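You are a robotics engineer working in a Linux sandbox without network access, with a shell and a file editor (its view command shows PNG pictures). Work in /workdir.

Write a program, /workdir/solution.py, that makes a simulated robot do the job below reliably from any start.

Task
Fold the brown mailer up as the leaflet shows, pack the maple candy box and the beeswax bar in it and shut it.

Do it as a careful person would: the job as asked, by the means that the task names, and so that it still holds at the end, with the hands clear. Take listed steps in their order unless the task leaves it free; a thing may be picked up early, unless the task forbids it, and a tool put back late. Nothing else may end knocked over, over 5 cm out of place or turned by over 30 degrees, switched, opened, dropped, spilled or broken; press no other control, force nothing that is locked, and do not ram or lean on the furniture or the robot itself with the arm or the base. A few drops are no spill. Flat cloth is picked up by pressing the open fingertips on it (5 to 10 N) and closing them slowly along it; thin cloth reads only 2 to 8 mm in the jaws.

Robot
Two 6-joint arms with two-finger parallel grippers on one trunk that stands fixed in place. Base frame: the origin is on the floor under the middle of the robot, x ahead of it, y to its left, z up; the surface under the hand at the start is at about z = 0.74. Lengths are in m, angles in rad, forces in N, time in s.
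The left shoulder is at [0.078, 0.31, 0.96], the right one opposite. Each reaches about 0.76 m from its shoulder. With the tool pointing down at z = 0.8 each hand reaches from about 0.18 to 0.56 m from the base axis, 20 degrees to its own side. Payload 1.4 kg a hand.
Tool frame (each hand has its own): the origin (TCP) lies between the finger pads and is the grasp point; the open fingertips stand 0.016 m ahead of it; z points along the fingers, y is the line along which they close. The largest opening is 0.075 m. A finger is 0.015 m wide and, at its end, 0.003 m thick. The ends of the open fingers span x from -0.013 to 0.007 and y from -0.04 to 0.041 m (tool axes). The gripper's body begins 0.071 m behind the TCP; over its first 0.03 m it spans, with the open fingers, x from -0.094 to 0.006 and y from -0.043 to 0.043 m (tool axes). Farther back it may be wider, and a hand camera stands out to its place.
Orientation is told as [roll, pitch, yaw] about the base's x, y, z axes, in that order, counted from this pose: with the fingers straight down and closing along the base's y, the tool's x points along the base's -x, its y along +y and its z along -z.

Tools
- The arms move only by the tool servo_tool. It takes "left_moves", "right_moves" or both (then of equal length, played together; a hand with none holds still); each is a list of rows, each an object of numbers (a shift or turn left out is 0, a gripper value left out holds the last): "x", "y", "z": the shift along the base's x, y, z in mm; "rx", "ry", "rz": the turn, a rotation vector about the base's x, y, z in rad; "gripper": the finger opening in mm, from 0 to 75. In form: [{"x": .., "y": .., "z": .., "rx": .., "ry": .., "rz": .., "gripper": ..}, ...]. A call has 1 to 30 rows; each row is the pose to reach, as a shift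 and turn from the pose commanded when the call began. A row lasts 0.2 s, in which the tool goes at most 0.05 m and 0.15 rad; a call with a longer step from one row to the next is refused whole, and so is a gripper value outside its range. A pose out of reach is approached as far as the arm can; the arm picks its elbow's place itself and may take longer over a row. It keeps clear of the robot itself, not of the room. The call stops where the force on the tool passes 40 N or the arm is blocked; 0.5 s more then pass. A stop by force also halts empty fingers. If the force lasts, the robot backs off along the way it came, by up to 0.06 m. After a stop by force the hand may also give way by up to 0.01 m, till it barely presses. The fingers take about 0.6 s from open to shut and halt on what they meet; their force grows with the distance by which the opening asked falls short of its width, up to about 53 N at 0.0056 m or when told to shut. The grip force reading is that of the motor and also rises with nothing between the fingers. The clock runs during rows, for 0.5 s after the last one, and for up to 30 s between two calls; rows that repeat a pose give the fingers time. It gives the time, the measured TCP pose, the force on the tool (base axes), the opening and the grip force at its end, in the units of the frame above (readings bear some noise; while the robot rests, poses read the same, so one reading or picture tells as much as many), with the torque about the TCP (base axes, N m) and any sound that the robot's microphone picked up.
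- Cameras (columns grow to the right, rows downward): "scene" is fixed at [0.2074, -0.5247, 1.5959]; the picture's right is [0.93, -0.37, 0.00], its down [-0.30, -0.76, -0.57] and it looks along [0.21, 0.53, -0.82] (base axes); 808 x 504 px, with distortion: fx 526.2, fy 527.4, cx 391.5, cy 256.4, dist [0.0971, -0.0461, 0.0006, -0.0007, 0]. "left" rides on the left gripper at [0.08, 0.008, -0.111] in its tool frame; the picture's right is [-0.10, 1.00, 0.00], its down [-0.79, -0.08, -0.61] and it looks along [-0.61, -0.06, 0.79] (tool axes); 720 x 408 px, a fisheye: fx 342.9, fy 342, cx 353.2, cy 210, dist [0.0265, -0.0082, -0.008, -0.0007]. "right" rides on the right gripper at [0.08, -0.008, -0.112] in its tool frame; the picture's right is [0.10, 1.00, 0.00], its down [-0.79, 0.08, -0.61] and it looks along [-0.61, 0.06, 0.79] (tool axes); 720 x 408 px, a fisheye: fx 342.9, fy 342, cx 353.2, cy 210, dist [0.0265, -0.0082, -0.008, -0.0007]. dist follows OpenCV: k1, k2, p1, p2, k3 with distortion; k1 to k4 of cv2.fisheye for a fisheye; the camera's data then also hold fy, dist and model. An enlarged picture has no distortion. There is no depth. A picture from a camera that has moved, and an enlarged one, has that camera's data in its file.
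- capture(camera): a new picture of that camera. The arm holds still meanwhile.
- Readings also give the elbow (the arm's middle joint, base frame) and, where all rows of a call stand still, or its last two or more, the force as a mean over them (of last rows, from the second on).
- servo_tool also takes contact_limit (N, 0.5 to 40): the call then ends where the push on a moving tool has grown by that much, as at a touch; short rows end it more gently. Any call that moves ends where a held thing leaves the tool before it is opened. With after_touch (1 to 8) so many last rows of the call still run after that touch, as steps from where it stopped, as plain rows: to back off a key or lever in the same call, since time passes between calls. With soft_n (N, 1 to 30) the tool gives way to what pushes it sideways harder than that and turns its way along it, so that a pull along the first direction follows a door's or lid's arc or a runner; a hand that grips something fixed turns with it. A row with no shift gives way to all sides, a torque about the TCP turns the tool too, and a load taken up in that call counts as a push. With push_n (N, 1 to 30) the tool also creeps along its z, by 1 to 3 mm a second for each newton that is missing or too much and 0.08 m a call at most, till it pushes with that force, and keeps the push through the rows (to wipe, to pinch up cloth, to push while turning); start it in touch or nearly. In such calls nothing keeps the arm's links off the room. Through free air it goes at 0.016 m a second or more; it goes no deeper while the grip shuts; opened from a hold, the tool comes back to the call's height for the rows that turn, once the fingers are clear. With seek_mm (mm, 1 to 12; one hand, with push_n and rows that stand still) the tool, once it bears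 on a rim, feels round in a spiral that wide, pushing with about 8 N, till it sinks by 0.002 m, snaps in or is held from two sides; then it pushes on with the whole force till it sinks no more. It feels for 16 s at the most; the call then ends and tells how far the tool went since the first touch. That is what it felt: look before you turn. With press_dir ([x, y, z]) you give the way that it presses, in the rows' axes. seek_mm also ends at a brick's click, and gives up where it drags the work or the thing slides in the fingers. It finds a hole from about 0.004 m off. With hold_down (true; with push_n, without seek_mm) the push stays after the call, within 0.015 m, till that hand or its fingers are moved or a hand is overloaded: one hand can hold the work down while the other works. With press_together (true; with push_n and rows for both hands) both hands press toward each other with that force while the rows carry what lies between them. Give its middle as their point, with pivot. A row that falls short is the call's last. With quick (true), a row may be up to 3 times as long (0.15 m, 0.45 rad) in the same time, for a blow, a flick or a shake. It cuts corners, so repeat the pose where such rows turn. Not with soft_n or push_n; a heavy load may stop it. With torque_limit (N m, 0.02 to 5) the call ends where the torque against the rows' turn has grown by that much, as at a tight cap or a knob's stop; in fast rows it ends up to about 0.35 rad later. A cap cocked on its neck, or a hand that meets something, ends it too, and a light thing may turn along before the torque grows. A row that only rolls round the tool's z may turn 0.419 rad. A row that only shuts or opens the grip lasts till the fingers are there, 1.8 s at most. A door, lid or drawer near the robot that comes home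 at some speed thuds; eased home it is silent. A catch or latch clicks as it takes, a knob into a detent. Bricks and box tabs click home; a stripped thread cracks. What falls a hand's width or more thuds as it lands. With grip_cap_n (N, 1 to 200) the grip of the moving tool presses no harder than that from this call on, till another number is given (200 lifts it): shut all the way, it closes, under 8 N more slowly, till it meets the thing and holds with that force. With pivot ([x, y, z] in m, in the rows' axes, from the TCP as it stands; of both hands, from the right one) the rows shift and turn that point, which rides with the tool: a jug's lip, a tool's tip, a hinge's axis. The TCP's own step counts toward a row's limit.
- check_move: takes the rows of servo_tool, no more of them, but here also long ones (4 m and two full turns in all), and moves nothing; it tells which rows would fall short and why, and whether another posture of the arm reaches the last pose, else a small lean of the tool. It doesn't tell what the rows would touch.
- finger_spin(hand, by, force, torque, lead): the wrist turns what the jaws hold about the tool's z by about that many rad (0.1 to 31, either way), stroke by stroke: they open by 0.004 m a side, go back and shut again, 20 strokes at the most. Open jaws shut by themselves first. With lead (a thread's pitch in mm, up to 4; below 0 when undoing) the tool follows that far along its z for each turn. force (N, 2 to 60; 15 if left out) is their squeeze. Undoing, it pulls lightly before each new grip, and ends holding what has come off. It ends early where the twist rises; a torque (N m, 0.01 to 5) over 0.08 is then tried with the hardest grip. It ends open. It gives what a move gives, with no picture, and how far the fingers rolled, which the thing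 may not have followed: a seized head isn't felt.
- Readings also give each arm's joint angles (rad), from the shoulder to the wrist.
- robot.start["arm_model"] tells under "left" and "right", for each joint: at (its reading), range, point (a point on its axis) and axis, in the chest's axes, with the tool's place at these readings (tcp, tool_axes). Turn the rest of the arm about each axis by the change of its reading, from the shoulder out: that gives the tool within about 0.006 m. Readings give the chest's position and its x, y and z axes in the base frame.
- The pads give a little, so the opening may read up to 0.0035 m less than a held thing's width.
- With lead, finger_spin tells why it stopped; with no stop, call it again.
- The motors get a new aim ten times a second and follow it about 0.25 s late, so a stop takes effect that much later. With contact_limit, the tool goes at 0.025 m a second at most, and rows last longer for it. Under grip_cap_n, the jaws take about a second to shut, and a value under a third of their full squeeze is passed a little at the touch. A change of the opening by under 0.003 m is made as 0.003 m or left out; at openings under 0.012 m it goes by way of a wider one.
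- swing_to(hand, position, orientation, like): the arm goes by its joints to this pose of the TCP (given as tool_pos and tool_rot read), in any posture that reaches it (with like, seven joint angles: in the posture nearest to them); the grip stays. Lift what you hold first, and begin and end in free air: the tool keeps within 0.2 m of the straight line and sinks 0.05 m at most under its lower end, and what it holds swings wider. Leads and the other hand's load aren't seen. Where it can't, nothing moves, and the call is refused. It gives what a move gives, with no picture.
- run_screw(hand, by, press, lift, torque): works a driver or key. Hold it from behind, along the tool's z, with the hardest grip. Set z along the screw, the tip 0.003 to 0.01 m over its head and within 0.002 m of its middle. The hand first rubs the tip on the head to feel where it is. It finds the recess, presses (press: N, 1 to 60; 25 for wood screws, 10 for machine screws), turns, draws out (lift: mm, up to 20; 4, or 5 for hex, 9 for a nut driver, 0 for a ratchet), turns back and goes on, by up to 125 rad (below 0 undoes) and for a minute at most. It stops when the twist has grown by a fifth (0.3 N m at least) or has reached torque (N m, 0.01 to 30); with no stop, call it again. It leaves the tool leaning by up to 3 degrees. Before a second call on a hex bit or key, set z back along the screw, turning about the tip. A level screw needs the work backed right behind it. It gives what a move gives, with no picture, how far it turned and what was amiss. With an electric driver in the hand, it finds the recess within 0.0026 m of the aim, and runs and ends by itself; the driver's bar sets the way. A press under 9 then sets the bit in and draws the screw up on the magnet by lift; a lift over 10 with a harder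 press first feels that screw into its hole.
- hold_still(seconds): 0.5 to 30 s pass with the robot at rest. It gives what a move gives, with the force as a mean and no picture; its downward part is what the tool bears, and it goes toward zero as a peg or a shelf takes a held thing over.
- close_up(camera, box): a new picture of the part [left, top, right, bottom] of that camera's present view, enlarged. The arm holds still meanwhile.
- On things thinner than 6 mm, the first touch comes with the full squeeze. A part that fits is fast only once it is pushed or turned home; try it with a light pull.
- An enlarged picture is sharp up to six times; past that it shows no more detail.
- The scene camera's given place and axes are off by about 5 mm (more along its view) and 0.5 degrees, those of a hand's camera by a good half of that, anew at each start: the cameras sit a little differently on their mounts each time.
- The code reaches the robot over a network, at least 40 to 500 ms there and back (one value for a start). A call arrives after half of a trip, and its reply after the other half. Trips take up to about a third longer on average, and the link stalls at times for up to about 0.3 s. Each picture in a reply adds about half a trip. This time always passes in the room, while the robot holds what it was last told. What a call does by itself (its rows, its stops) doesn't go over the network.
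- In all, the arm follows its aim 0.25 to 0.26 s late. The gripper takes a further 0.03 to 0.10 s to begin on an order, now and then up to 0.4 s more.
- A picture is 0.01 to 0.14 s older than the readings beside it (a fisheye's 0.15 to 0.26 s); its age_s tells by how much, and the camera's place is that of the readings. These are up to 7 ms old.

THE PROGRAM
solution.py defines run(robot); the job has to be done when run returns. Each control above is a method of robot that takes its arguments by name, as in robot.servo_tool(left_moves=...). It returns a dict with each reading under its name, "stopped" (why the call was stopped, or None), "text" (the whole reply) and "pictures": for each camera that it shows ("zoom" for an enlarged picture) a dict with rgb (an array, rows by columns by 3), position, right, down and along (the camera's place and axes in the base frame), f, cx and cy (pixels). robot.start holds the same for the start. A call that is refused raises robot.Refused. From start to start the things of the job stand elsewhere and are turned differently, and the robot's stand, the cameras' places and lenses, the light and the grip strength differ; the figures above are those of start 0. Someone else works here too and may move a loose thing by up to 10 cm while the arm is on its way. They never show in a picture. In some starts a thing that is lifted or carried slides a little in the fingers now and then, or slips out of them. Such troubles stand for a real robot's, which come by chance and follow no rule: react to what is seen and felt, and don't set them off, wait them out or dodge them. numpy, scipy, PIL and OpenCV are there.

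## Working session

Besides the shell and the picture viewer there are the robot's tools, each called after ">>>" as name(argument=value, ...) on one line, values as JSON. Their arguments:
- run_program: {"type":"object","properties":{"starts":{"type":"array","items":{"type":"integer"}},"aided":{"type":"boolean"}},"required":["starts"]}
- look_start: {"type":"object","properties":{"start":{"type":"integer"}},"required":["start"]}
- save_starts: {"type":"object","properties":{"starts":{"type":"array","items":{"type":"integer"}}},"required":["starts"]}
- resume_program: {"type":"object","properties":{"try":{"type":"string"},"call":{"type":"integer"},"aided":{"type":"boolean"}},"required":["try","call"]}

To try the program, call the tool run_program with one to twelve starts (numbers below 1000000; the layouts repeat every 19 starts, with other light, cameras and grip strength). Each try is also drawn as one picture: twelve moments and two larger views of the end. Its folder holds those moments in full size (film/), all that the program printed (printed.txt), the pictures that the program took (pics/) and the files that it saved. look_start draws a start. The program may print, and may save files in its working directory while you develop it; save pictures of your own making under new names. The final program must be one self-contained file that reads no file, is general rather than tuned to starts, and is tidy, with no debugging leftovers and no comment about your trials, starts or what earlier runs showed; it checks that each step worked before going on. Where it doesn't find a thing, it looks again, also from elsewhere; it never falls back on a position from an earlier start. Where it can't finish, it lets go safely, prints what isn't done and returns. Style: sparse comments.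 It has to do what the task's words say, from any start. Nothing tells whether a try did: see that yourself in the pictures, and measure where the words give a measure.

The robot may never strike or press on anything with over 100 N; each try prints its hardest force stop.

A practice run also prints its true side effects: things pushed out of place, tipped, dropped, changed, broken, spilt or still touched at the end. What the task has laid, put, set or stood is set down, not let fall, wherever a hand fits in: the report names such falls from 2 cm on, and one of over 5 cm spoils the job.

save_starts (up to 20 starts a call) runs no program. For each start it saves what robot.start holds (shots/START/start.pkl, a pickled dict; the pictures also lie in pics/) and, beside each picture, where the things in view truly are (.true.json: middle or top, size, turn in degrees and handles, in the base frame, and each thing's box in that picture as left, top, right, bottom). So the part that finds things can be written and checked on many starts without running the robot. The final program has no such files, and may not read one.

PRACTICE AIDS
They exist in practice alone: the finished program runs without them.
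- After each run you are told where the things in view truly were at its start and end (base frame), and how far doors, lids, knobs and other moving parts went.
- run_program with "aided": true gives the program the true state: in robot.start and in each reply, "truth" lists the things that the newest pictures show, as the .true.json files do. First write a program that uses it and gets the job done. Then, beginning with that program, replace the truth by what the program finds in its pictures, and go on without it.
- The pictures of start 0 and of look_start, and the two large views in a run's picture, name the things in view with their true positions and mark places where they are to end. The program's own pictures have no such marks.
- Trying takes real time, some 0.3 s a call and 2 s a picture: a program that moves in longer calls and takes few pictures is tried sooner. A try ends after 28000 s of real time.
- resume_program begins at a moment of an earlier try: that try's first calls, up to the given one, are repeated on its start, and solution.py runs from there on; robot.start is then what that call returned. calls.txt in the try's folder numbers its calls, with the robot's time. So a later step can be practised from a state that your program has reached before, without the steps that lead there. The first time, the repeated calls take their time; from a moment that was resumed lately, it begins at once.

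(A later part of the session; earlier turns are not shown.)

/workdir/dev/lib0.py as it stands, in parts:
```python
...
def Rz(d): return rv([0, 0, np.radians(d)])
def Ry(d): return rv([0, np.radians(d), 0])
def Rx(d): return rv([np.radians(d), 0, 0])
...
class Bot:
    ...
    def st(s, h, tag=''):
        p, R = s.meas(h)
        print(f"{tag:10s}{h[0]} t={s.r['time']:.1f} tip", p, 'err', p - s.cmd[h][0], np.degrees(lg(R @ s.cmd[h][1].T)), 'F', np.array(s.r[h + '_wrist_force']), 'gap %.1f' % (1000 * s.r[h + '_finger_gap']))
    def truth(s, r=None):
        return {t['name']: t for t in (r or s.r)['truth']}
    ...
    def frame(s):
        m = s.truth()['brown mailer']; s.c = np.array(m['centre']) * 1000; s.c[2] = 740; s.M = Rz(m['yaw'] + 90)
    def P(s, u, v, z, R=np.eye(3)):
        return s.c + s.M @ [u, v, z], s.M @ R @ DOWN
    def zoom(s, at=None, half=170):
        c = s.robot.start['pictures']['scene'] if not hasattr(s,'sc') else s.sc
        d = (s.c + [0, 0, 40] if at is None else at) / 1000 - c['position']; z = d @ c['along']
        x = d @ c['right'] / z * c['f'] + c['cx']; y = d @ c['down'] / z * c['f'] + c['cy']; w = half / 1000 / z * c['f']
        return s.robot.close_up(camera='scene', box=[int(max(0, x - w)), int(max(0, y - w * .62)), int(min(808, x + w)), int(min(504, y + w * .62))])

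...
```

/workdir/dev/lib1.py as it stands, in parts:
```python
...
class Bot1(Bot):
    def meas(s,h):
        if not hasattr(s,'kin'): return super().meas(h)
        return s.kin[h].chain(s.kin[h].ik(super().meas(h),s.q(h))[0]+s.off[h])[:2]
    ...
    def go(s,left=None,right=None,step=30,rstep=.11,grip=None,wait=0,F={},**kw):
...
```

```bash
cd /workdir; ls; ls dev runs shots/4 shots/4/pics; cat dev/lib0.py; cat dev/lib1.py
```

```text
dev
pics
runs
shots
solution.py
start0
dev:
a.png
cam.py
e1.py
e2.py
e3.py
e4.py
e5.py
e6.py
e7.py
flat.py
geo0.py
hid1.pkl
id.py
lib0.py
lib1.py
m0.png
m1.png
m2.png
m3.png
mont.py
p.sh
poses.pkl
t.py

runs:
002_start2
003_start16
004_start4
005_start4
006_start1
007_start4
008_start16
009_start4
010_start4
011_start4
012_start4

shots/4:
pics
start.pkl

shots/4/pics:
000_left.json
000_left.png
000_left.true.json
000_right.json
000_right.png
000_right.true.json
000_scene.json
000_scene.png
000_scene.true.json
import numpy as np, time, pickle
from scipy.spatial.transform import Rotation as Rot
np.set_printoptions(precision=1, suppress=True, linewidth=200)
DOWN = np.diag([-1., 1., -1.])
TIP = 16.
def rv(v): return Rot.from_rotvec(v).as_matrix()
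def lg(R): return Rot.from_matrix(R).as_rotvec()
def Rz(d): return rv([0, 0, np.radians(d)])
def Ry(d): return rv([0, np.radians(d), 0])
def Rx(d): return rv([np.radians(d), 0, 0])
SHORT={'front wall':'F','back wall':'B','lid':'lid','tuck flap':'tuck'}
for s in ('left','right'):
    for n,k in (('outer wall','o'),('wall top','t'),('inner wall','i'),('front ear','fe'),('back ear','be'),('lid wing','w')): SHORT[s+' '+n]=s[0].upper()+k
class Bot:
    def __init__(s, robot):
        s.robot = robot; s.r = robot.start; s.log=[]; s.t0=time.time()
        s.cmd = {h: s.meas(h) for h in ('left', 'right')}
        s.kin={h:Kin(robot.start['arm_model'][h]) for h in s.cmd}
    def q(s,h): return np.array(s.r[h+'_joint angles'])[[0,1,3,4,5,6]]
    def ok(s,h,pose,m=.06):
        k=s.kin[h]; q,e=k.ik(pose,s.q(h)); return e<.1 and (q-k.lim[:,0]).min()>m and (k.lim[:,1]-q).min()>m and q[2]>.35
    def meas(s, h):
        R = Rot.from_euler('xyz', s.r[h + '_tool_rot']).as_matrix() @ DOWN
        return np.array(s.r[h + '_tool_pos']) * 1000 + R[:, 2] * TIP, R
    def go(s, left=None, right=None, step=30, rstep=0.13, grip=None, wait=0, **kw):
        paths = {h: (p if isinstance(p, list) else [p]) for h, p in (('left', left), ('right', right)) if p is not None}
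        rows = {h: [] for h in paths}; cur = dict(s.cmd)
        for k in range(max(len(p) for p in paths.values())):
            tg = {h: p[min(k, len(p) - 1)] for h, p in paths.items()}
            n = max(1, int(np.ceil(max(max(np.linalg.norm(tg[h][0] - cur[h][0]) / step, np.linalg.norm(lg(tg[h][1] @ cur[h][1].T)) / rstep) for h in tg))))
            for h in tg:
                w = lg(tg[h][1] @ cur[h][1].T)
                rows[h] += [(cur[h][0] + (tg[h][0] - cur[h][0]) * i / n, rv(w * i / n) @ cur[h][1]) for i in range(1, n + 1)]
                cur[h] = tg[h]
        for h in rows: rows[h] += [rows[h][-1]] * wait
        N = len(next(iter(rows.values())))
        for a in range(0, N, 30):
            args = {}
            for h in rows:
                p0, R0 = s.cmd[h]; out = []
                for p, R in rows[h][a:a + 30]:
                    d = (p - R[:, 2] * TIP) - (p0 - R0[:, 2] * TIP); w = lg(R @ R0.T)
                    row = dict(zip(('x', 'y', 'z', 'rx', 'ry', 'rz'), map(float, np.r_[d, w])))
                    g = grip.get(h) if isinstance(grip, dict) else grip
                    if g is not None: row['gripper'] = g
                    out.append(row)
                args[h + '_moves'] = out
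            s.r = s.robot.servo_tool(**args, **kw)
            for h in rows: s.cmd[h] = rows[h][a:a + 30][-1]
            s.log.append((dict(s.cmd),{k:v for k,v in s.r.items() if k!='pictures'}))
            extra=[l for l in s.r['text'].split('\n') if not l.startswith(('time','left_','right_','chest','left joints','right joints','stops so'))]
            if extra: print('   !!', extra)
            if s.r['stopped']:
                for h in rows: s.cmd[h] = s.meas(h)
                break
        return s.r
    def st(s, h, tag=''):
        p, R = s.meas(h)
        print(f"{tag:10s}{h[0]} t={s.r['time']:.1f} tip", p, 'err', p - s.cmd[h][0], np.degrees(lg(R @ s.cmd[h][1].T)), 'F', np.array(s.r[h + '_wrist_force']), 'gap %.1f' % (1000 * s.r[h + '_finger_gap']))
    def truth(s, r=None):
        return {t['name']: t for t in (r or s.r)['truth']}
    def tr(s, tag='', r=None):
        T = s.truth(r); m = T.get('brown mailer')
        print(f'   {tag} TR', (m['centre'], m['yaw'], m['tilt']) if m else None, ' '.join(f"{k}={T['brown mailer '+n]['now']:.0f}" for n, k in SHORT.items() if 'brown mailer ' + n in T))
    def frame(s):
        m = s.truth()['brown mailer']; s.c = np.array(m['centre']) * 1000; s.c[2] = 740; s.M = Rz(m['yaw'] + 90)
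    def P(s, u, v, z, R=np.eye(3)):
        return s.c + s.M @ [u, v, z], s.M @ R @ DOWN
    def zoom(s, at=None, half=170):
        c = s.robot.start['pictures']['scene'] if not hasattr(s,'sc') else s.sc
        d = (s.c + [0, 0, 40] if at is None else at) / 1000 - c['position']; z = d @ c['along']
        x = d @ c['right'] / z * c['f'] + c['cx']; y = d @ c['down'] / z * c['f'] + c['cy']; w = half / 1000 / z * c['f']
        return s.robot.close_up(camera='scene', box=[int(max(0, x - w)), int(max(0, y - w * .62)), int(min(808, x + w)), int(min(504, y + w * .62))])

class Kin:
    def __init__(s, m, chest=(0, 0, .96)):
        j = [0, 1, 3, 4, 5, 6]; s.j = j
        s.at = np.array(m['at'])[j]; s.lim = np.array(m['range'])[j]
        s.pt = (np.array(m['point'])[j] + chest) * 1000; s.ax = np.array(m['axis'])[j]; s.ax /= np.linalg.norm(s.ax, axis=1)[:, None]
        s.R = Rot.from_matrix(np.array(m['tool_axes']).T).as_matrix(); s.tip = (np.array(m['tcp']) + chest) * 1000 + s.R[:, 2] * TIP
    def chain(s, q):
        R = np.eye(3); t = np.zeros(3); P = []; A = []
        Q = Rot.from_rotvec(s.ax * (q - s.at)[:, None]).as_matrix()
        for i in range(6):
            P.append(R @ s.pt[i] + t); A.append(R @ s.ax[i])
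            R = R @ Q[i]; t = P[-1] - R @ s.pt[i]
        return R @ s.tip + t, R @ s.R, np.array(P), np.array(A)
    def jac(s, q, at=None):
        p, R, P, A = s.chain(q)
        return np.r_[np.cross(A, (p if at is None else at) - P).T, A.T]
    def ik(s, pose, q):
        q = np.array(q, float)
        for _ in range(40):
            p, R, P, A = s.chain(q); e = np.r_[pose[0] - p, 200 * lg(pose[1] @ R.T)]
            if np.abs(e).max() < .01: break
            J = np.r_[np.cross(A, p - P).T, 200 * A.T]
            d = np.linalg.solve(J.T @ J + 20 * np.eye(6), J.T @ e); q = np.clip(q + d / max(1, np.abs(d).max() / .4), *s.lim.T)
        return q, np.abs(e).max()
KP=np.array([80,80,80,10,10,10.]); FR=np.array([5,20,13,15,12,12])*1e-3
class Bot1(Bot):
    def meas(s,h):
        if not hasattr(s,'kin'): return super().meas(h)
        return s.kin[h].chain(s.kin[h].ik(super().meas(h),s.q(h))[0]+s.off[h])[:2]
    def __init__(s,robot,off):
        super().__init__(robot); s.off={h:np.radians(v) for h,v in off.items()}; s.cmd={h:s.meas(h) for h in s.cmd}
        s.qd={h:s.q(h) for h in s.cmd}; s.sg={h:np.zeros(6) for h in s.cmd}; s.F={h:np.zeros(3) for h in s.cmd}; s.gap={h:75 for h in s.cmd}
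        s.sent={h:s.kin[h].chain(s.kin[h].at)[:2] for h in s.cmd}
    def go(s,left=None,right=None,step=30,rstep=.11,grip=None,wait=0,F={},**kw):
        paths = {h: (p if isinstance(p, list) else [p]) for h, p in (('left', left), ('right', right)) if p is not None}
        rows = {h: [] for h in paths}
        for k in range(max(len(p) for p in paths.values())):
            tg = {h: p[min(k, len(p) - 1)] for h, p in paths.items()}; cur=s.cmd
            Fs={h:np.array(tg[h][2] if len(tg[h])>2 else F.get(h,(0,0,0)),float) for h in tg}
            n = max(1, int(np.ceil(max(max(np.linalg.norm(tg[h][0] - cur[h][0]) / step, np.linalg.norm(lg(tg[h][1] @ cur[h][1].T)) / rstep,np.linalg.norm(Fs[h]-s.F[h])/3) for h in tg))))
            for h in tg:
                w = lg(tg[h][1] @ cur[h][1].T); K=s.kin[h]
                for i in range(1,n+1):
                    q,e=K.ik((cur[h][0] + (tg[h][0] - cur[h][0]) * i / n, rv(w * i / n) @ cur[h][1]),s.qd[h]+s.off[h]); q=q-s.off[h]
                    if e>1: print('   ik',h,e)
                    s.sg[h]=np.clip(s.sg[h]+(q-s.qd[h])/.002,-1,1); s.qd[h]=q
                    f=s.F[h]+(Fs[h]-s.F[h])*i/n
                    rows[h].append(K.chain(q+FR*s.sg[h]+K.jac(q)[:3].T@f/1000/KP)[:2])
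                cur[h]=tg[h][:2]; s.F[h]=Fs[h]
        fine={h:[s.sent[h]] for h in rows}
        for i in range(len(next(iter(rows.values())))):
            n=int(max(max(np.linalg.norm(rows[h][i][0]-fine[h][-1][0])/46,np.linalg.norm(lg(rows[h][i][1]@fine[h][-1][1].T))/.14) for h in rows))+1
            for h in rows:
                p,R=fine[h][-1]; w=lg(rows[h][i][1]@R.T)
                fine[h]+=[(p+(rows[h][i][0]-p)*k/n,rv(w*k/n)@R) for k in range(1,n+1)]
        rows={h:v[1:]+[v[-1]]*wait for h,v in fine.items()}
        for a in range(0, len(next(iter(rows.values()))), 30):
            args = {}
            for h in rows:
                p0, R0 = s.sent[h]; out = []
                for p, R in rows[h][a:a + 30]:
                    row = dict(zip(('x', 'y', 'z', 'rx', 'ry', 'rz'), map(float, np.r_[(p - R[:, 2] * TIP) - (p0 - R0[:, 2] * TIP), lg(R @ R0.T)])))
                    g = grip.get(h) if isinstance(grip, dict) else grip
                    if g is not None: row['gripper'] = g
                    out.append(row)
                args[h + '_moves'] = out; s.sent[h]=rows[h][a:a + 30][-1]
            s.r = s.robot.servo_tool(**args, **kw)
            s.log.append(({h:(s.qd[h],s.sg[h],s.F[h],h in rows) for h in s.qd},{k:v for k,v in s.r.items() if k!='pictures'}))
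            extra=[l for l in s.r['text'].split('\n') if not l.startswith(('time','left_','right_','chest','left joints','right joints','stops so'))]
            if extra: print('   !!', extra)
            if s.r['stopped']: raise RuntimeError('stopped')

OFF4={'left':[-1.54,0.74,0.2,2.25,-1.27,-0.52],'right':[0.31,-0.03,0.95,0.71,1.94,-4.02]}
def run(robot):
    b=Bot1(robot,OFF4)
    try: main(robot,b)
    except Exception as e:
        import traceback; print(traceback.format_exc())
    pickle.dump((robot.start['arm_model'],b.log),open('log.pkl','wb'))
    print(' '*2500)
```

```bash
cd /workdir; cat dev/e7.py; cat dev/cam.py; cat dev/flat.py; cat dev/p.sh; cat dev/mont.py
```

```text
def main(robot,b):
    b.frame(); P=b.P
    RL=Rx(-40)@Rz(-90)
    gap=60
    def Q(u,z,R,F=0,Fz=0):
        o=R@[0,-gap/2,0]
        return P(u+o[0],-65+o[1],z+o[2],R)+(b.M@[F,0,Fz],)
    def rep(tag):
        p,R=b.meas('right'); T=b.truth(); print(tag,b.M.T@(p+R[:,1]*gap/2-b.c),b.M.T@b.r['right_wrist_force'],T['brown mailer front wall']['now'],T.get('brown mailer',{}).get('centre')); return T['brown mailer front wall']['now']
    b.go(left=P(10,80,100,RL),right=Q(-130,60,Ry(-20)@Rz(90)),grip={'left':70,'right':gap})
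    b.go(left=P(10,80,6,RL),step=12)
    b.go(left=P(10,80,6,RL),F={'left':[0,0,-22]}); b.st('left')
    R=Ry(-10)@Rz(90);F=4
    b.go(right=Q(-128,20,R)); b.go(right=Q(-124,0,R,0,-1),step=5); b.go(right=[Q(-116,0,R,F,-1),Q(-115,13,R,F,.5),],step=2); rep('lift')
    for u,z,t,f in ((-112,20,18,3),(-108,28,26,2),(-102,32,30,1),(-96,30,30,0)):
        b.go(right=Q(u,z,Ry(-t)@Rz(90),f,0),step=3); rep('lift')
    def A(a,r=48): return Q(-54-r*np.cos(np.radians(a)),r*np.sin(np.radians(a)),Ry(-np.interp(a,[50,130],[25,5]))@Rx(20)@Rz(90))
    for a in (45,70,90,110,130,150):
        b.go(right=[A(x) for x in range(35,a+1,5)]); rep(f'at {a}')
        if a==110: b.zoom(); robot.capture(camera='right'); robot.capture(camera='left')
        b.go(right=[A(x) for x in range(a,max(15,a-80),-10)]); rep('released')
        b.r=robot.hold_still(seconds=3); rep('later')
    b.r=robot.hold_still(seconds=20); rep('later')
import numpy as np, cv2
def proj(p,P):
    P=np.asarray(P,float)-p['position']; X=P@p['right'];Y=P@p['down'];Z=P@p['along']
    k=p.get('dist')
    if p.get('model')=='fisheye':
        r=np.hypot(X,Y)+1e-12; t=np.arctan2(r,Z); t2=t*t; g=t*(1+t2*(k[0]+t2*(k[1]+t2*(k[2]+t2*k[3]))))/r; x,y=X*g,Y*g
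    else:
        x=X/Z;y=Y/Z
        if k is not None:
            r2=x*x+y*y;g=1+k[0]*r2+k[1]*r2**2
            x,y=x*g+2*k[2]*x*y+k[3]*(r2+2*x*x),y*g+k[2]*(r2+2*y*y)+2*k[3]*x*y
    return np.stack([x*p['f']+p['cx'],y*p.get('fy',p['f'])+p['cy']],-1)
def plane(p,z,x0,x1,y0,y1,res):
    X,Y=np.meshgrid(np.arange(x1,x0,-res),np.arange(y1,y0,-res),indexing='ij')
    m=proj(p,np.stack([X,Y,X*0+z],-1)).astype('f')
    return cv2.remap(p['rgb'],m[...,0],m[...,1],cv2.INTER_LINEAR)
def load(f):
    import json
    p={k:(np.array(v) if isinstance(v,list) else v) for k,v in json.load(open(f[:-4]+'.json')).items()}
    p['rgb']=cv2.imread(f)[...,::-1].copy(); return p
import sys; sys.path.insert(0,'dev')
from lib0 import *
from cam import *
import glob
from scipy.optimize import least_squares
from scipy.ndimage import map_coordinates
half=[(-107,0),(-110,7),(-117,10),(-117,85),(-114.7,86),(-113.2,110),(-98.7,134.7),(-61.8,134.7),(-57.7,130.7),(-57.7,110),(-55.7,110),(-55.7,152),(-52,152),(-48.6,218.9),(-40.3,218.9),(-37,221.7),(-20.5,221.7),(-17,218.9),(17,218.9),(20.5,221.7),(37,221.7),(40.3,218.9),(48.6,218.9),(52,152),(55.7,152),(55.7,110),(57.7,110),(57.7,130.7),(61.8,134.7),(99,134.7),(113.7,110),(115.2,86),(118,85),(120.5,77),(121.5,86),(124.5,93),(131,103.7),(141.2,114.2),(154.2,124.2),(165.2,130.9),(196.5,130.9),(215.7,78),(222.5,77),(223,72.4),(257,72.4),(266,70.5),(273,66),(277.4,59.3),(279.2,51),(279.2,0)]
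OUT=np.array(half+[(u,-v) for u,v in half[-2:0:-1]])
def samples(step=5):
    P=[];N=[]
    for a,b in zip(OUT,np.roll(OUT,-1,0)):
        L=np.linalg.norm(b-a); n=int(round(L/step))
        for i in range(n):
            p=a+(b-a)*(i+.5)/n
            if 53<abs(p[0])<59 and abs(p[1])<136: continue
            P.append(np.r_[p,1.5]); N.append(np.r_[-(b-a)[1],(b-a)[0],0]/L)
    return np.array(P),np.array(N)
def fit(p,c,M):
    im=cv2.GaussianBlur(p['rgb'].astype('f'),(0,0),.7); ch=(im[...,0]-im[...,2])/(im[...,0]+im[...,2]+10)
    cd=im[(ch>.12)&(ch<.4)]; bl=im[...,2]-im[...,0]*np.median(cd[:,2]/cd[:,0])
    P,N=samples(3)
    pr=lambda c,M,P:proj(p,(c+P@M.T)/1000)
    for rad in (50,40,30,30,20,14,10,6,3,3):
        P[:,2]=np.where(((M.T@(p['position']*1000-c)-P)*N).sum(1)>0,0,2.8)
        x=pr(c,M,P); T=pr(c,M,P+np.cross(N,[0,0,1]))-x; n=np.c_[-T[:,1],T[:,0]]; n/=np.linalg.norm(n,axis=1)[:,None]
        n*=np.sign(((pr(c,M,P+N)-x)*n).sum(1))[:,None]
        t=np.arange(-rad-3,rad+3.1,.5); X=x[:,None]+t[None,:,None]*n[:,None]
        V=map_coordinates(ch,[X[...,1],X[...,0]],order=1,cval=0); B=map_coordinates(bl,[X[...,1],X[...,0]],order=1,cval=0)
        mid=(B[:,:-13]+B[:,13:])/2; a=mid-B[:,6:-7]; b=mid-B[:,7:-6]
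        good=(V[:,:-13]>.08)&(V[:,13:]<-.1)&(a>0)&(b<=0)
        tt=t[6:-7]; cost=np.where(good,np.abs(tt),1e3); i=cost.argmin(1); ok=cost.min(1)<1e3
        a=a[np.arange(len(V)),i];b=b[np.arange(len(V)),i]
        y=x+n*(tt[i]+.5*a/(a-b+1e-9))[:,None]
        f=lambda z:((pr(c+z[:3],rv(z[3:]/200)@M,P[ok])-y[ok])*n[ok]).sum(1)
        s=least_squares(lambda z:np.r_[f(z),z*.02*rad/4],np.zeros(6),loss='soft_l1',f_scale=rad/8); r=f(s.x)
        c=c+s.x[:3];M=rv(s.x[3:]/200)@M
    return c,M,ok.sum(),np.median(abs(r)),(P[ok],y[ok],n[ok])
if __name__=='__main__':
  np.set_printoptions(precision=2)
  for run,st in (('006',1),('010',4)):
    shots=pickle.load(open(glob.glob(f'runs/{run}*/**/shots.pkl',recursive=True)[0],'rb'))
    am,log=pickle.load(open(glob.glob(f'runs/{run}*/**/log.pkl',recursive=True)[0],'rb'))
    c0,a,_=pickle.load(open('dev/poses.pkl','rb'))[st]; c0=c0*1000;c0[2]=740;M0=Rz(np.degrees(a))
    for hand in ('left','right'):
        K=Kin(am[hand]); obs=[]
        for h,(cmd,r),p in shots:
            if h!=hand: continue
            c,M,n,e,o=fit(p,c0,M0)
            if e>.35: print('bad',n,e); continue
            R = Rot.from_euler('xyz', r[h + '_tool_rot']).as_matrix() @ DOWN; tip=np.array(r[h + '_tool_pos']) * 1000 + R[:, 2] * TIP
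            q=np.array(r[h+'_joint angles'])[K.j]; q=K.ik((tip,R),q)[0]
            i=[k for k,(cc,rr) in enumerate(log) if rr['time']==r['time']][0]
            sg=cmd[h][1] if st==4 else np.sign(K.ik(cmd[h],q)[0]-q)
            C=np.c_[p['right'],p['down'],p['along']]
            obs.append(dict(p=p,q=q,o=o,e=e,sg=sg,mt=R.T@(p['position']*1000-tip),mR=R.T@C,loc=M.T@(tip-c),locR=M.T@R))
        print(run,hand,len(obs),'med',np.median([o['e'] for o in obs]),'mount',np.mean([o['mt'] for o in obs],0),np.std([o['mt'] for o in obs],0))
        mt=np.mean([o['mt'] for o in obs],0); mR=Rot.from_matrix([o['mR'] for o in obs]).mean().as_matrix()
        def tool(z,o):
            q=o['q']; p,R,Pj,A=K.chain(q)
            ms=[((Pj[1]+Pj[2])/2,1.47,1),((Pj[2]+Pj[3])/2,.98,2),(Pj[4],.87,3),(p+R@[-44,0,-120],.7,5)]
            g=np.array([sum(np.cross((x-Pj[j])/1000,[0,0,-9.8*m])@A[j] for x,m,k in ms if j<=k) for j in range(6)])
            return K.chain(q+np.radians(z[:6]+z[15:21]*o['sg']+g*np.r_[0,z[21:25],0]))[:2]
        def res(z,sd):
            out=[]
            for o in obs:
                p,R=tool(z,o); C=R@rv(np.radians(z[9:12]))@mR
                cam=dict(o['p'],position=(p+R@(mt+z[6:9]))/1000,right=C[:,0],down=C[:,1],along=C[:,2]); P,y,n=[a[::3] for a in o['o']]
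                out.append(((proj(cam,(c0+[z[12],z[13],0]+P@(Rz(z[14])@M0).T)/1000)-y)*n).sum(1))
            return np.r_[np.concatenate(out),z/sd]
        for name,bs,gs in (('offs',1e-4,1e-4),('+sag',1e-4,.5),('+backlash',.3,.5)):
            sd=np.r_[[4]*6,[3]*3,[.3]*3,.4,.4,.15,[bs]*6,gs/4,gs/4,gs,gs]
            s=least_squares(res,np.zeros(25),args=(sd,),x_scale=sd); z=s.x
            E=[]
            for o in obs:
                p,R=tool(z,o); E.append((Rz(z[14])@M0).T@(p+R@(mt+z[6:9])-R@rv(np.radians(z[9:12]))@mt-c0-[z[12],z[13],0])-o['loc'])
            print(' ',name,'rms %.2f'%np.sqrt(np.mean(s.fun**2)),'tip',np.sqrt(np.mean(np.array(E)**2,0)),z[:6],z[6:12],z[15:21] if bs>.01 else '',z[21:] if gs>.01 else '')
#!/bin/bash
d=runs/$(ls runs | tail -${1:-1} | head -1); echo $d; date +%T; grep -v '^ *$' $d/printed.txt; ls $d/pics | grep png | grep -v ^000 | tr '\n' ' '
import sys,glob,os
from PIL import Image, ImageDraw
# usage: mont.py ncols width run pattern...
nc=int(sys.argv[1]); w=int(sys.argv[2]); runs=sorted(glob.glob('runs/*'))
a=sys.argv[3]; d=runs[int(a)] if a.startswith('-') else [r for r in runs if os.path.basename(r).startswith(a)][0] if a!='.' else '.'
fs=[]
for p in sys.argv[4:]: fs+=sorted(f for f in glob.glob(f'{d}/pics/{p}.png')+glob.glob(f'{d}/{p}.png')+glob.glob(f'{d}/{p}.jpg') if '/000_' not in f or p.startswith('000'))
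ims=[Image.open(f).convert('RGB') for f in fs]
ims=[i.resize((w,i.height*w//i.width),Image.LANCZOS) for i in ims]
h=max(i.height for i in ims)
W=Image.new('RGB',(w*min(nc,len(ims)),h*((len(ims)+nc-1)//nc)))
for k,i in enumerate(ims):
    ImageDraw.Draw(i).text((2,2),os.path.basename(fs[k])[:-4],fill=(255,255,0),stroke_width=1,stroke_fill=(0,0,0)); W.paste(i,((k%nc)*w,(k//nc)*h))
W.save('dev/a.png'); print(d,W.size)
```

View /workdir/start0/pics/000_scene.png

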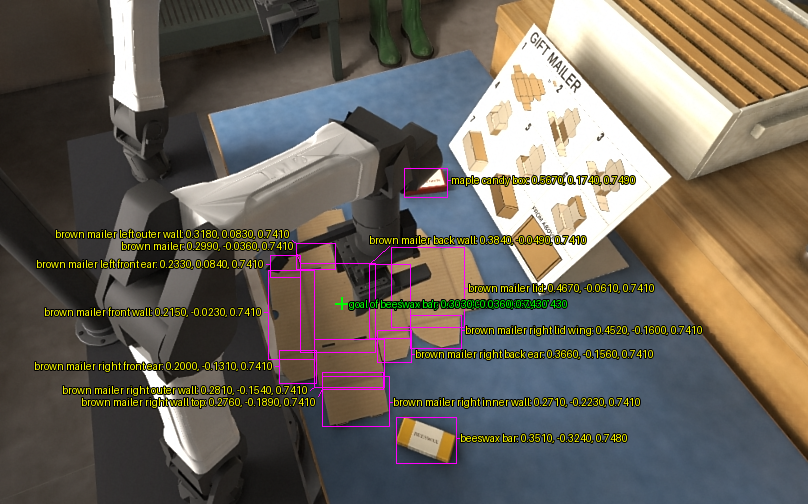

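```bash
cd /workdir; cat > dev/e8.py <<'E'
def main(robot,b):
    b.frame(); P=b.P
    RL=Rx(-40)@Rz(-90)
    gap=60
    def Q(u,z,R,F=0,Fz=0):
        o=R@[0,-gap/2,0]
        return P(u+o[0],-65+o[1],z+o[2],R)+(b.M@[F,0,Fz],)
    def rep(tag):
        p,R=b.meas('right'); T=b.truth(); print(tag,b.M.T@(p+R[:,1]*gap/2-b.c),b.M.T@b.r['right_wrist_force'],T['brown mailer front wall']['now'],T.get('brown mailer',{}).get('centre'),T.get('brown mailer',{}).get('yaw')); return T['brown mailer front wall']['now']
    b.go(left=P(10,80,100,RL),right=Q(-130,60,Ry(-20)@Rz(90)),grip={'left':70,'right':gap})
    b.go(left=P(10,80,6,RL),step=12)
    b.go(left=P(10,80,6,RL),F={'left':[0,0,-26]}); b.st('left')
    R=Ry(-8)@Rz(90);N=7
    def E(a,N,T=1.5):
        c,s=np.cos(np.radians(a)),np.sin(np.radians(a))
        return Q(-58-63*c,63*s,R,N*c+T*s,-N*s+T*c)
    b.go(right=Q(-132,20,R)); b.go(right=Q(-128,0,R,0,-1),step=5); b.go(right=[Q(-120,0,R,N,-1)],step=2); rep('touch')
    for a in (5,10,15,20,30,40):
        b.go(right=E(a,N),step=3); rep(f'lift {a}')
    b.zoom()
    b.go(right=E(40,0,0),step=3); b.go(right=Q(-132,40,R)); rep('rel')
    b.r=robot.hold_still(seconds=3); a=rep('later')
    R=Ry(-40)@Rz(90)
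    b.go(right=[Q(-132,3,R),Q(-112,3,R)],step=5); rep('under')
    def A(a,r=50): return Q(-58-r*np.cos(np.radians(a)),r*np.sin(np.radians(a)),Ry(-np.interp(a,[20,50,130],[40,25,5]))@Rx(np.interp(a,[20,50],[0,20]))@Rz(90))
    for a in (45,70,90,110,130,150):
        b.go(right=[A(x) for x in range(15,a+1,5)]); rep(f'at {a}')
        if a==110: b.zoom(); robot.capture(camera='right'); robot.capture(camera='left')
        b.go(right=[A(x) for x in range(a,10,-10)]); rep('released')
        b.r=robot.hold_still(seconds=3); rep('later')
    b.r=robot.hold_still(seconds=20); rep('later')
E
cat dev/lib0.py dev/lib1.py dev/e8.py > solution.py
```

```text
(no output)
```

>>> run_program(starts=[4], aided=true)

```text
start 4: the program ran to its end; ended at 29 s after 17 calls; force stops 1, the hardest at 40 N; side effects: gift box is still touched; picture: runs/013_start4/film.png
truly, at the start (base frame, m): brown mailer middle [0.419, 0.02, 0.741], turned -72.0 degrees; maple candy box middle [0.542, 0.26, 0.749], turned -105.0 degrees; brown mailer inside top [0.423, 0.021, 0.743], turned -72.0 degrees; beeswax bar middle [0.485, -0.336, 0.748], turned 107.0 degrees; brown mailer right front ear middle [0.372, -0.109, 0.741], turned to -0.0 degrees (shut 90.0, open 0.0); brown mailer front wall middle [0.338, -0.006, 0.741], turned to 0.0 degrees (shut 90.0, open 0.0); brown mailer right outer wall middle [0.455, -0.094, 0.741], turned to -0.0 degrees (shut 90.0, open 0.0); brown mailer right wall top middle [0.466, -0.128, 0.741], turned to 0.0 degrees (shut 90.0, open 0.0); brown mailer right inner wall middle [0.476, -0.16, 0.741], turned to 0.0 degrees (shut 90.0, open 0.0); brown mailer left front ear middle [0.306, 0.098, 0.741], turned to -0.0 degrees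 (shut 90.0, open 0.0); brown mailer right back ear middle [0.532, -0.058, 0.741], turned to 0.0 degrees (shut 90.0, open 0.0); brown mailer back wall middle [0.5, 0.046, 0.741], turned to -0.0 degrees (shut 90.0, open 0.0); brown mailer left outer wall middle [0.382, 0.134, 0.741], turned to -0.0 degrees (shut 90.0, open 0.0); brown mailer left inner wall middle [0.361, 0.2, 0.741], turned to 0.0 degrees (shut 90.0, open 0.0); brown mailer left wall top middle [0.372, 0.167, 0.741], turned to 0.0 degrees (shut 90.0, open 0.0); brown mailer right lid wing middle [0.611, -0.024, 0.741], turned to 0.0 degrees (shut 90.0, open 0.0)
truly, at the end (base frame, m): brown mailer middle [0.421, 0.02, 0.742], turned -71.0 degrees; maple candy box middle [0.542, 0.26, 0.749], turned -105.0 degrees; brown mailer inside top [0.425, 0.021, 0.743], turned -71.0 degrees; beeswax bar middle [0.485, -0.336, 0.748], turned 107.0 degrees; brown mailer left outer wall middle [0.383, 0.134, 0.742], turned to 0.7 degrees (shut 90.0, open 0.0); brown mailer right front ear middle [0.376, -0.11, 0.742], turned to 0.2 degrees (shut 90.0, open 0.0); brown mailer front wall middle [0.341, -0.007, 0.742], turned to 0.0 degrees (shut 90.0, open 0.0); brown mailer left wall top middle [0.372, 0.167, 0.742], turned to 0.0 degrees (shut 90.0, open 0.0); brown mailer left back ear middle [0.467, 0.15, 0.742], turned to 1.3 degrees (shut 90.0, open 0.0); brown mailer left front ear middle [0.307, 0.097, 0.742], turned to 0.8 degrees (shut 90.0, open 0.0); brown mailer left inner wall middle [0.361, 0.199, 0.743], turned to 0.0 degrees (shut 90.0, open 0.0); brown mailer back wall middle [0.503, 0.047, 0.741], turned to 0.0 degrees (shut 90.0, open 0.0); brown mailer right outer wall middle [0.459, -0.094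, 0.742], turned to 0.3 degrees (shut 90.0, open 0.0); brown mailer right wall top middle [0.47, -0.127, 0.742], turned to -0.3 degrees (shut 90.0, open 0.0); brown mailer left lid wing middle [0.55, 0.169, 0.742], turned to 1.3 degrees (shut 90.0, open 0.0); brown mailer right inner wall middle [0.481, -0.159, 0.742], turned to -0.3 degrees (shut 90.0, open 0.0)
truly, parts that move: brown mailer right front ear turns from 90 (shut) to 0 (open) degrees: -0 at the start, -0 to 0.2 on the way, 0.2 at the end; brown mailer front wall turns from 90 (shut) to 0 (open) degrees: 0 at the start, 0 to 9.1 on the way, 0 at the end; brown mailer right outer wall turns from 90 (shut) to 0 (open) degrees: -0 at the start, -0 to 0.3 on the way, 0.3 at the end; brown mailer right wall top turns from 90 (shut) to 0 (open) degrees: 0 at the start, -0.3 to 0 on the way, -0.3 at the end; brown mailer right inner wall turns from 90 (shut) to 0 (open) degrees: 0 at the start, -0.3 to 0 on the way, -0.3 at the end; brown mailer left front ear turns from 90 (shut) to 0 (open) degrees: -0 at the start, -0 to 0.8 on the way, 0.8 at the end; brown mailer right back ear turns from 90 (shut) to 0 (open) degrees: 0 at the start, 0 to 0 on the way, 0 at the end; brown mailer back wall turns from 90 (shut) to 0 (open) degrees: -0 at the start, -0 to 0.2 on the way, 0 at the end
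```

```bash
cd /workdir; dev/p.sh
```

```text
runs/013_start4
08:52:19
          l t=8.7 tip [390.3 104.  731.9] err [-13.4   4.8 -14.1] [ 1.4  2.  -0.8] F [ 1.4  0.4 24.5] gap 69.9
touch [-122.2  -64.9   -0.8] [-7.7  0.2  2. ] -0.0 [0.42, 0.02, 0.742] -72.0
lift 5 [-120.9  -64.8    2.9] [-6.2 -2.2 -1.9] 1.8 [0.42, 0.02, 0.742] -72.0
lift 10 [-120.6  -65.1    5.9] [-5.7 -0.7 -2.4] 4.4 [0.42, 0.02, 0.742] -72.0
lift 15 [-120.1  -65.3    9.7] [-6.3 -0.4 -3.5] 7.8 [0.42, 0.02, 0.742] -72.0
lift 20 [-119.   -65.7   12.7] [-6.3  0.3 -3.2] 9.1 [0.421, 0.02, 0.743] -71.0
lift 30 [-116.9  -66.    19.9] [-3.3 -0.2 -2.4] 6.7 [0.422, 0.02, 0.742] -71.0
lift 40 [-63.1 -52.6  48.9] [-0.7 -0.9 -0.1] 0.0 [0.421, 0.02, 0.741] -71.0
rel [-139.9  -69.7   36.5] [ 0.4  0.6 -0.3] 0.0 [0.421, 0.02, 0.741] -71.0
later [-134.6  -67.3   37.8] [ 1.4  0.8 -0.9] 0.0 [0.421, 0.02, 0.741] -71.0
   !! ['stopped in row 11 (right hand): the force on the tool passed its limit at 40 N (the readings are from after the stop); the commanded pose is now the measured one']
Traceback (most recent call last):
  File "solution.py", line 150, in run
    try: main(robot,b)
         ~~~~^^^^^^^^^
  File "solution.py", line 178, in main
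    b.go(right=[Q(-132,3,R),Q(-112,3,R)],step=5); rep('under')
    ~~~~^^^^^^^^^^^^^^^^^^^^^^^^^^^^^^^^^^^^^^^^
  File "solution.py", line 145, in go
    if s.r['stopped']: raise RuntimeError('stopped')
                       ^^^^^^^^^^^^^^^^^^^^^^^^^^^^^
RuntimeError: stopped
016_zoom.png 
```

```bash
cd /workdir; ls runs/013_start4/film; cat runs/013_start4/calls.txt | cut -c1-150 | tail -8
```

```text
00_0s.png
01_6s.png
02_6s.png
03_11s.png
04_11s.png
05_17s.png
06_17s.png
07_22s.png
08_22s.png
09_29s.png
10_29s.png
11_29s.png
10 17.0 s servo_tool
11 18.4 s servo_tool
12 19.9 s servo_tool
13 20.0 s close_up
14 21.3 s servo_tool
15 22.1 s servo_tool
16 25.7 s hold_still
17 28.9 s servo_tool
```

View /workdir/runs/013_start4/film.png

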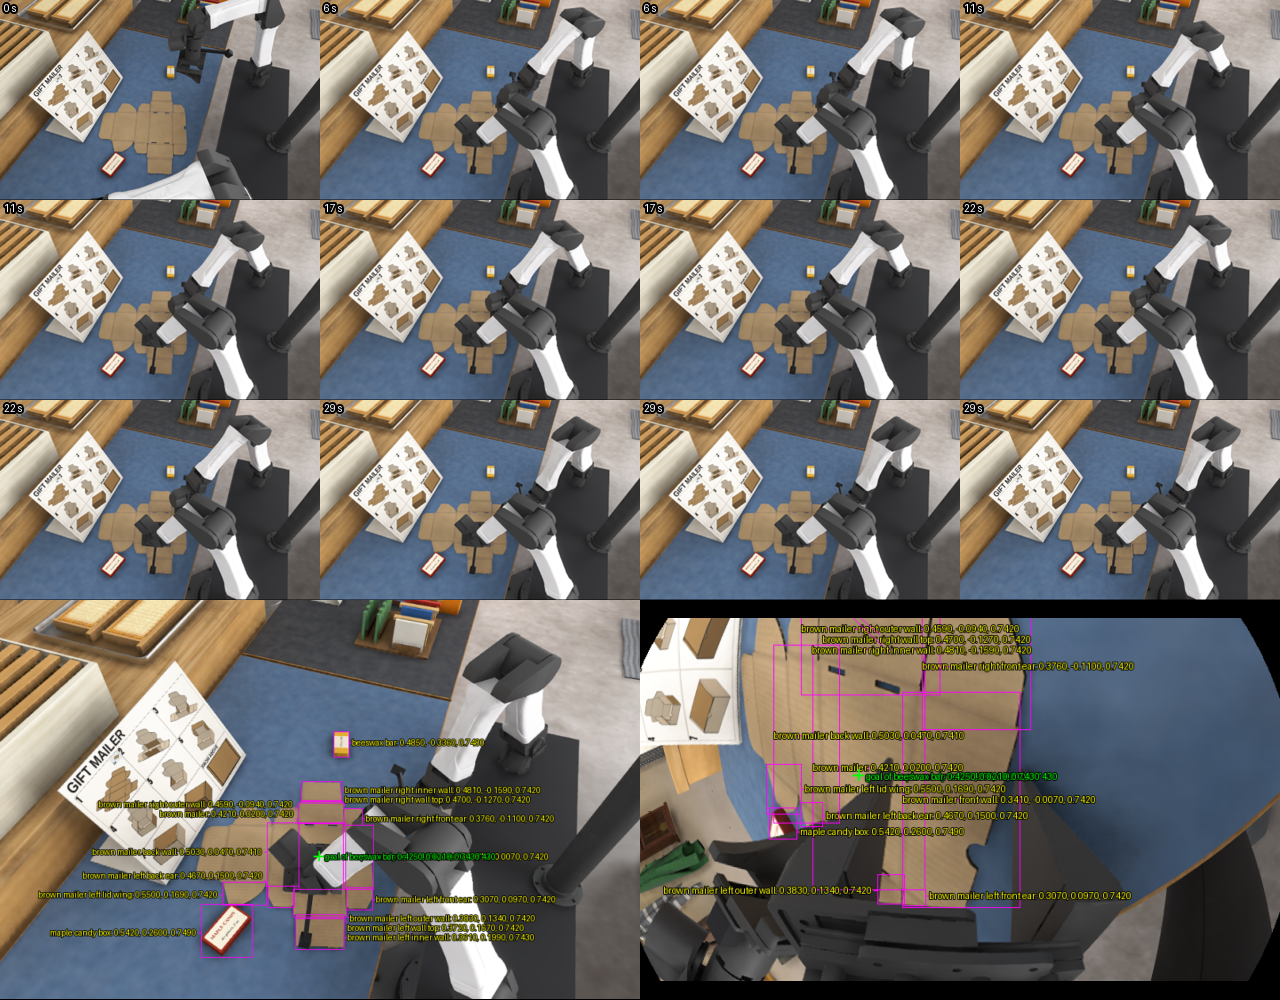

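```bash
cd /workdir; cat > dev/e9.py <<'E'
def main(robot,b):
    b.frame(); P=b.P
    RL=Rx(-40)@Rz(-90)
    gap=60
    def Q(v,z,t,F=0,Fz=0):
        R=Rx(t); o=R@[0,gap/2,0]
        return P(o[0],v+o[1],z+o[2],R)+(b.M@[0,F,Fz],)
    def rep(tag):
        p,R=b.meas('right'); T=b.truth(); m=T.get('brown mailer',{}); print(tag,b.M.T@(p-R[:,1]*gap/2-b.c),b.M.T@b.r['right_wrist_force'],[T.get('brown mailer right '+k,{}).get('now') for k in ('outer wall','wall top','inner wall')],m.get('centre'),m.get('yaw'),m.get('tilt'))
    b.go(left=P(0,10,100,RL),right=Q(-235,60,20),grip={'left':70,'right':gap})
    b.go(left=P(0,10,6,RL),step=12)
    b.go(left=P(0,10,6,RL),F={'left':[0,0,-22]}); b.st('left')
    N=4
    def E(a,N,T=.5,t=20):
        c,s=np.cos(np.radians(a)),np.sin(np.radians(a))
        return Q(-90-131*c,131*s,t,N*c+T*s,-N*s+T*c)
    b.go(right=Q(-234,20,20)); b.go(right=Q(-230,1,20,0,-1),step=5); b.go(right=[Q(-220,1,20,N,-1)],step=2); rep('touch')
    for a in (5,10,15,20,30):
        b.go(right=E(a,N,t=20+a),step=5); rep(f'lift {a}')
    robot.capture(camera='right')
    b.go(right=[E(20,N,t=40),E(10,N,t=30),E(3,N,0),E(3,0,0)],step=5); b.go(right=Q(-234,6,20)); rep('rel')
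    b.r=robot.hold_still(seconds=3); a=rep('later')
    b.go(right=[Q(-234,8,50),Q(-230,3,50,0,-1),Q(-205,4,50,2,0)],step=5); rep('under')
    def A(a,r=112): return Q(-90-r*np.cos(np.radians(a)),r*np.sin(np.radians(a)),np.interp(a,[20,90],[50,40]))
    for a in (45,70,90,110):
        b.go(right=[A(x) for x in range(15,a+1,5)]); rep(f'at {a}')
        if a==110: b.zoom(); robot.capture(camera='right'); robot.capture(camera='left')
        b.go(right=[A(x) for x in range(a,5,-10)]); rep('released')
        b.r=robot.hold_still(seconds=3); rep('later')
    b.r=robot.hold_still(seconds=20); rep('later')
E
cat dev/lib0.py dev/lib1.py dev/e9.py > solution.py
```

```text
(no output)
```

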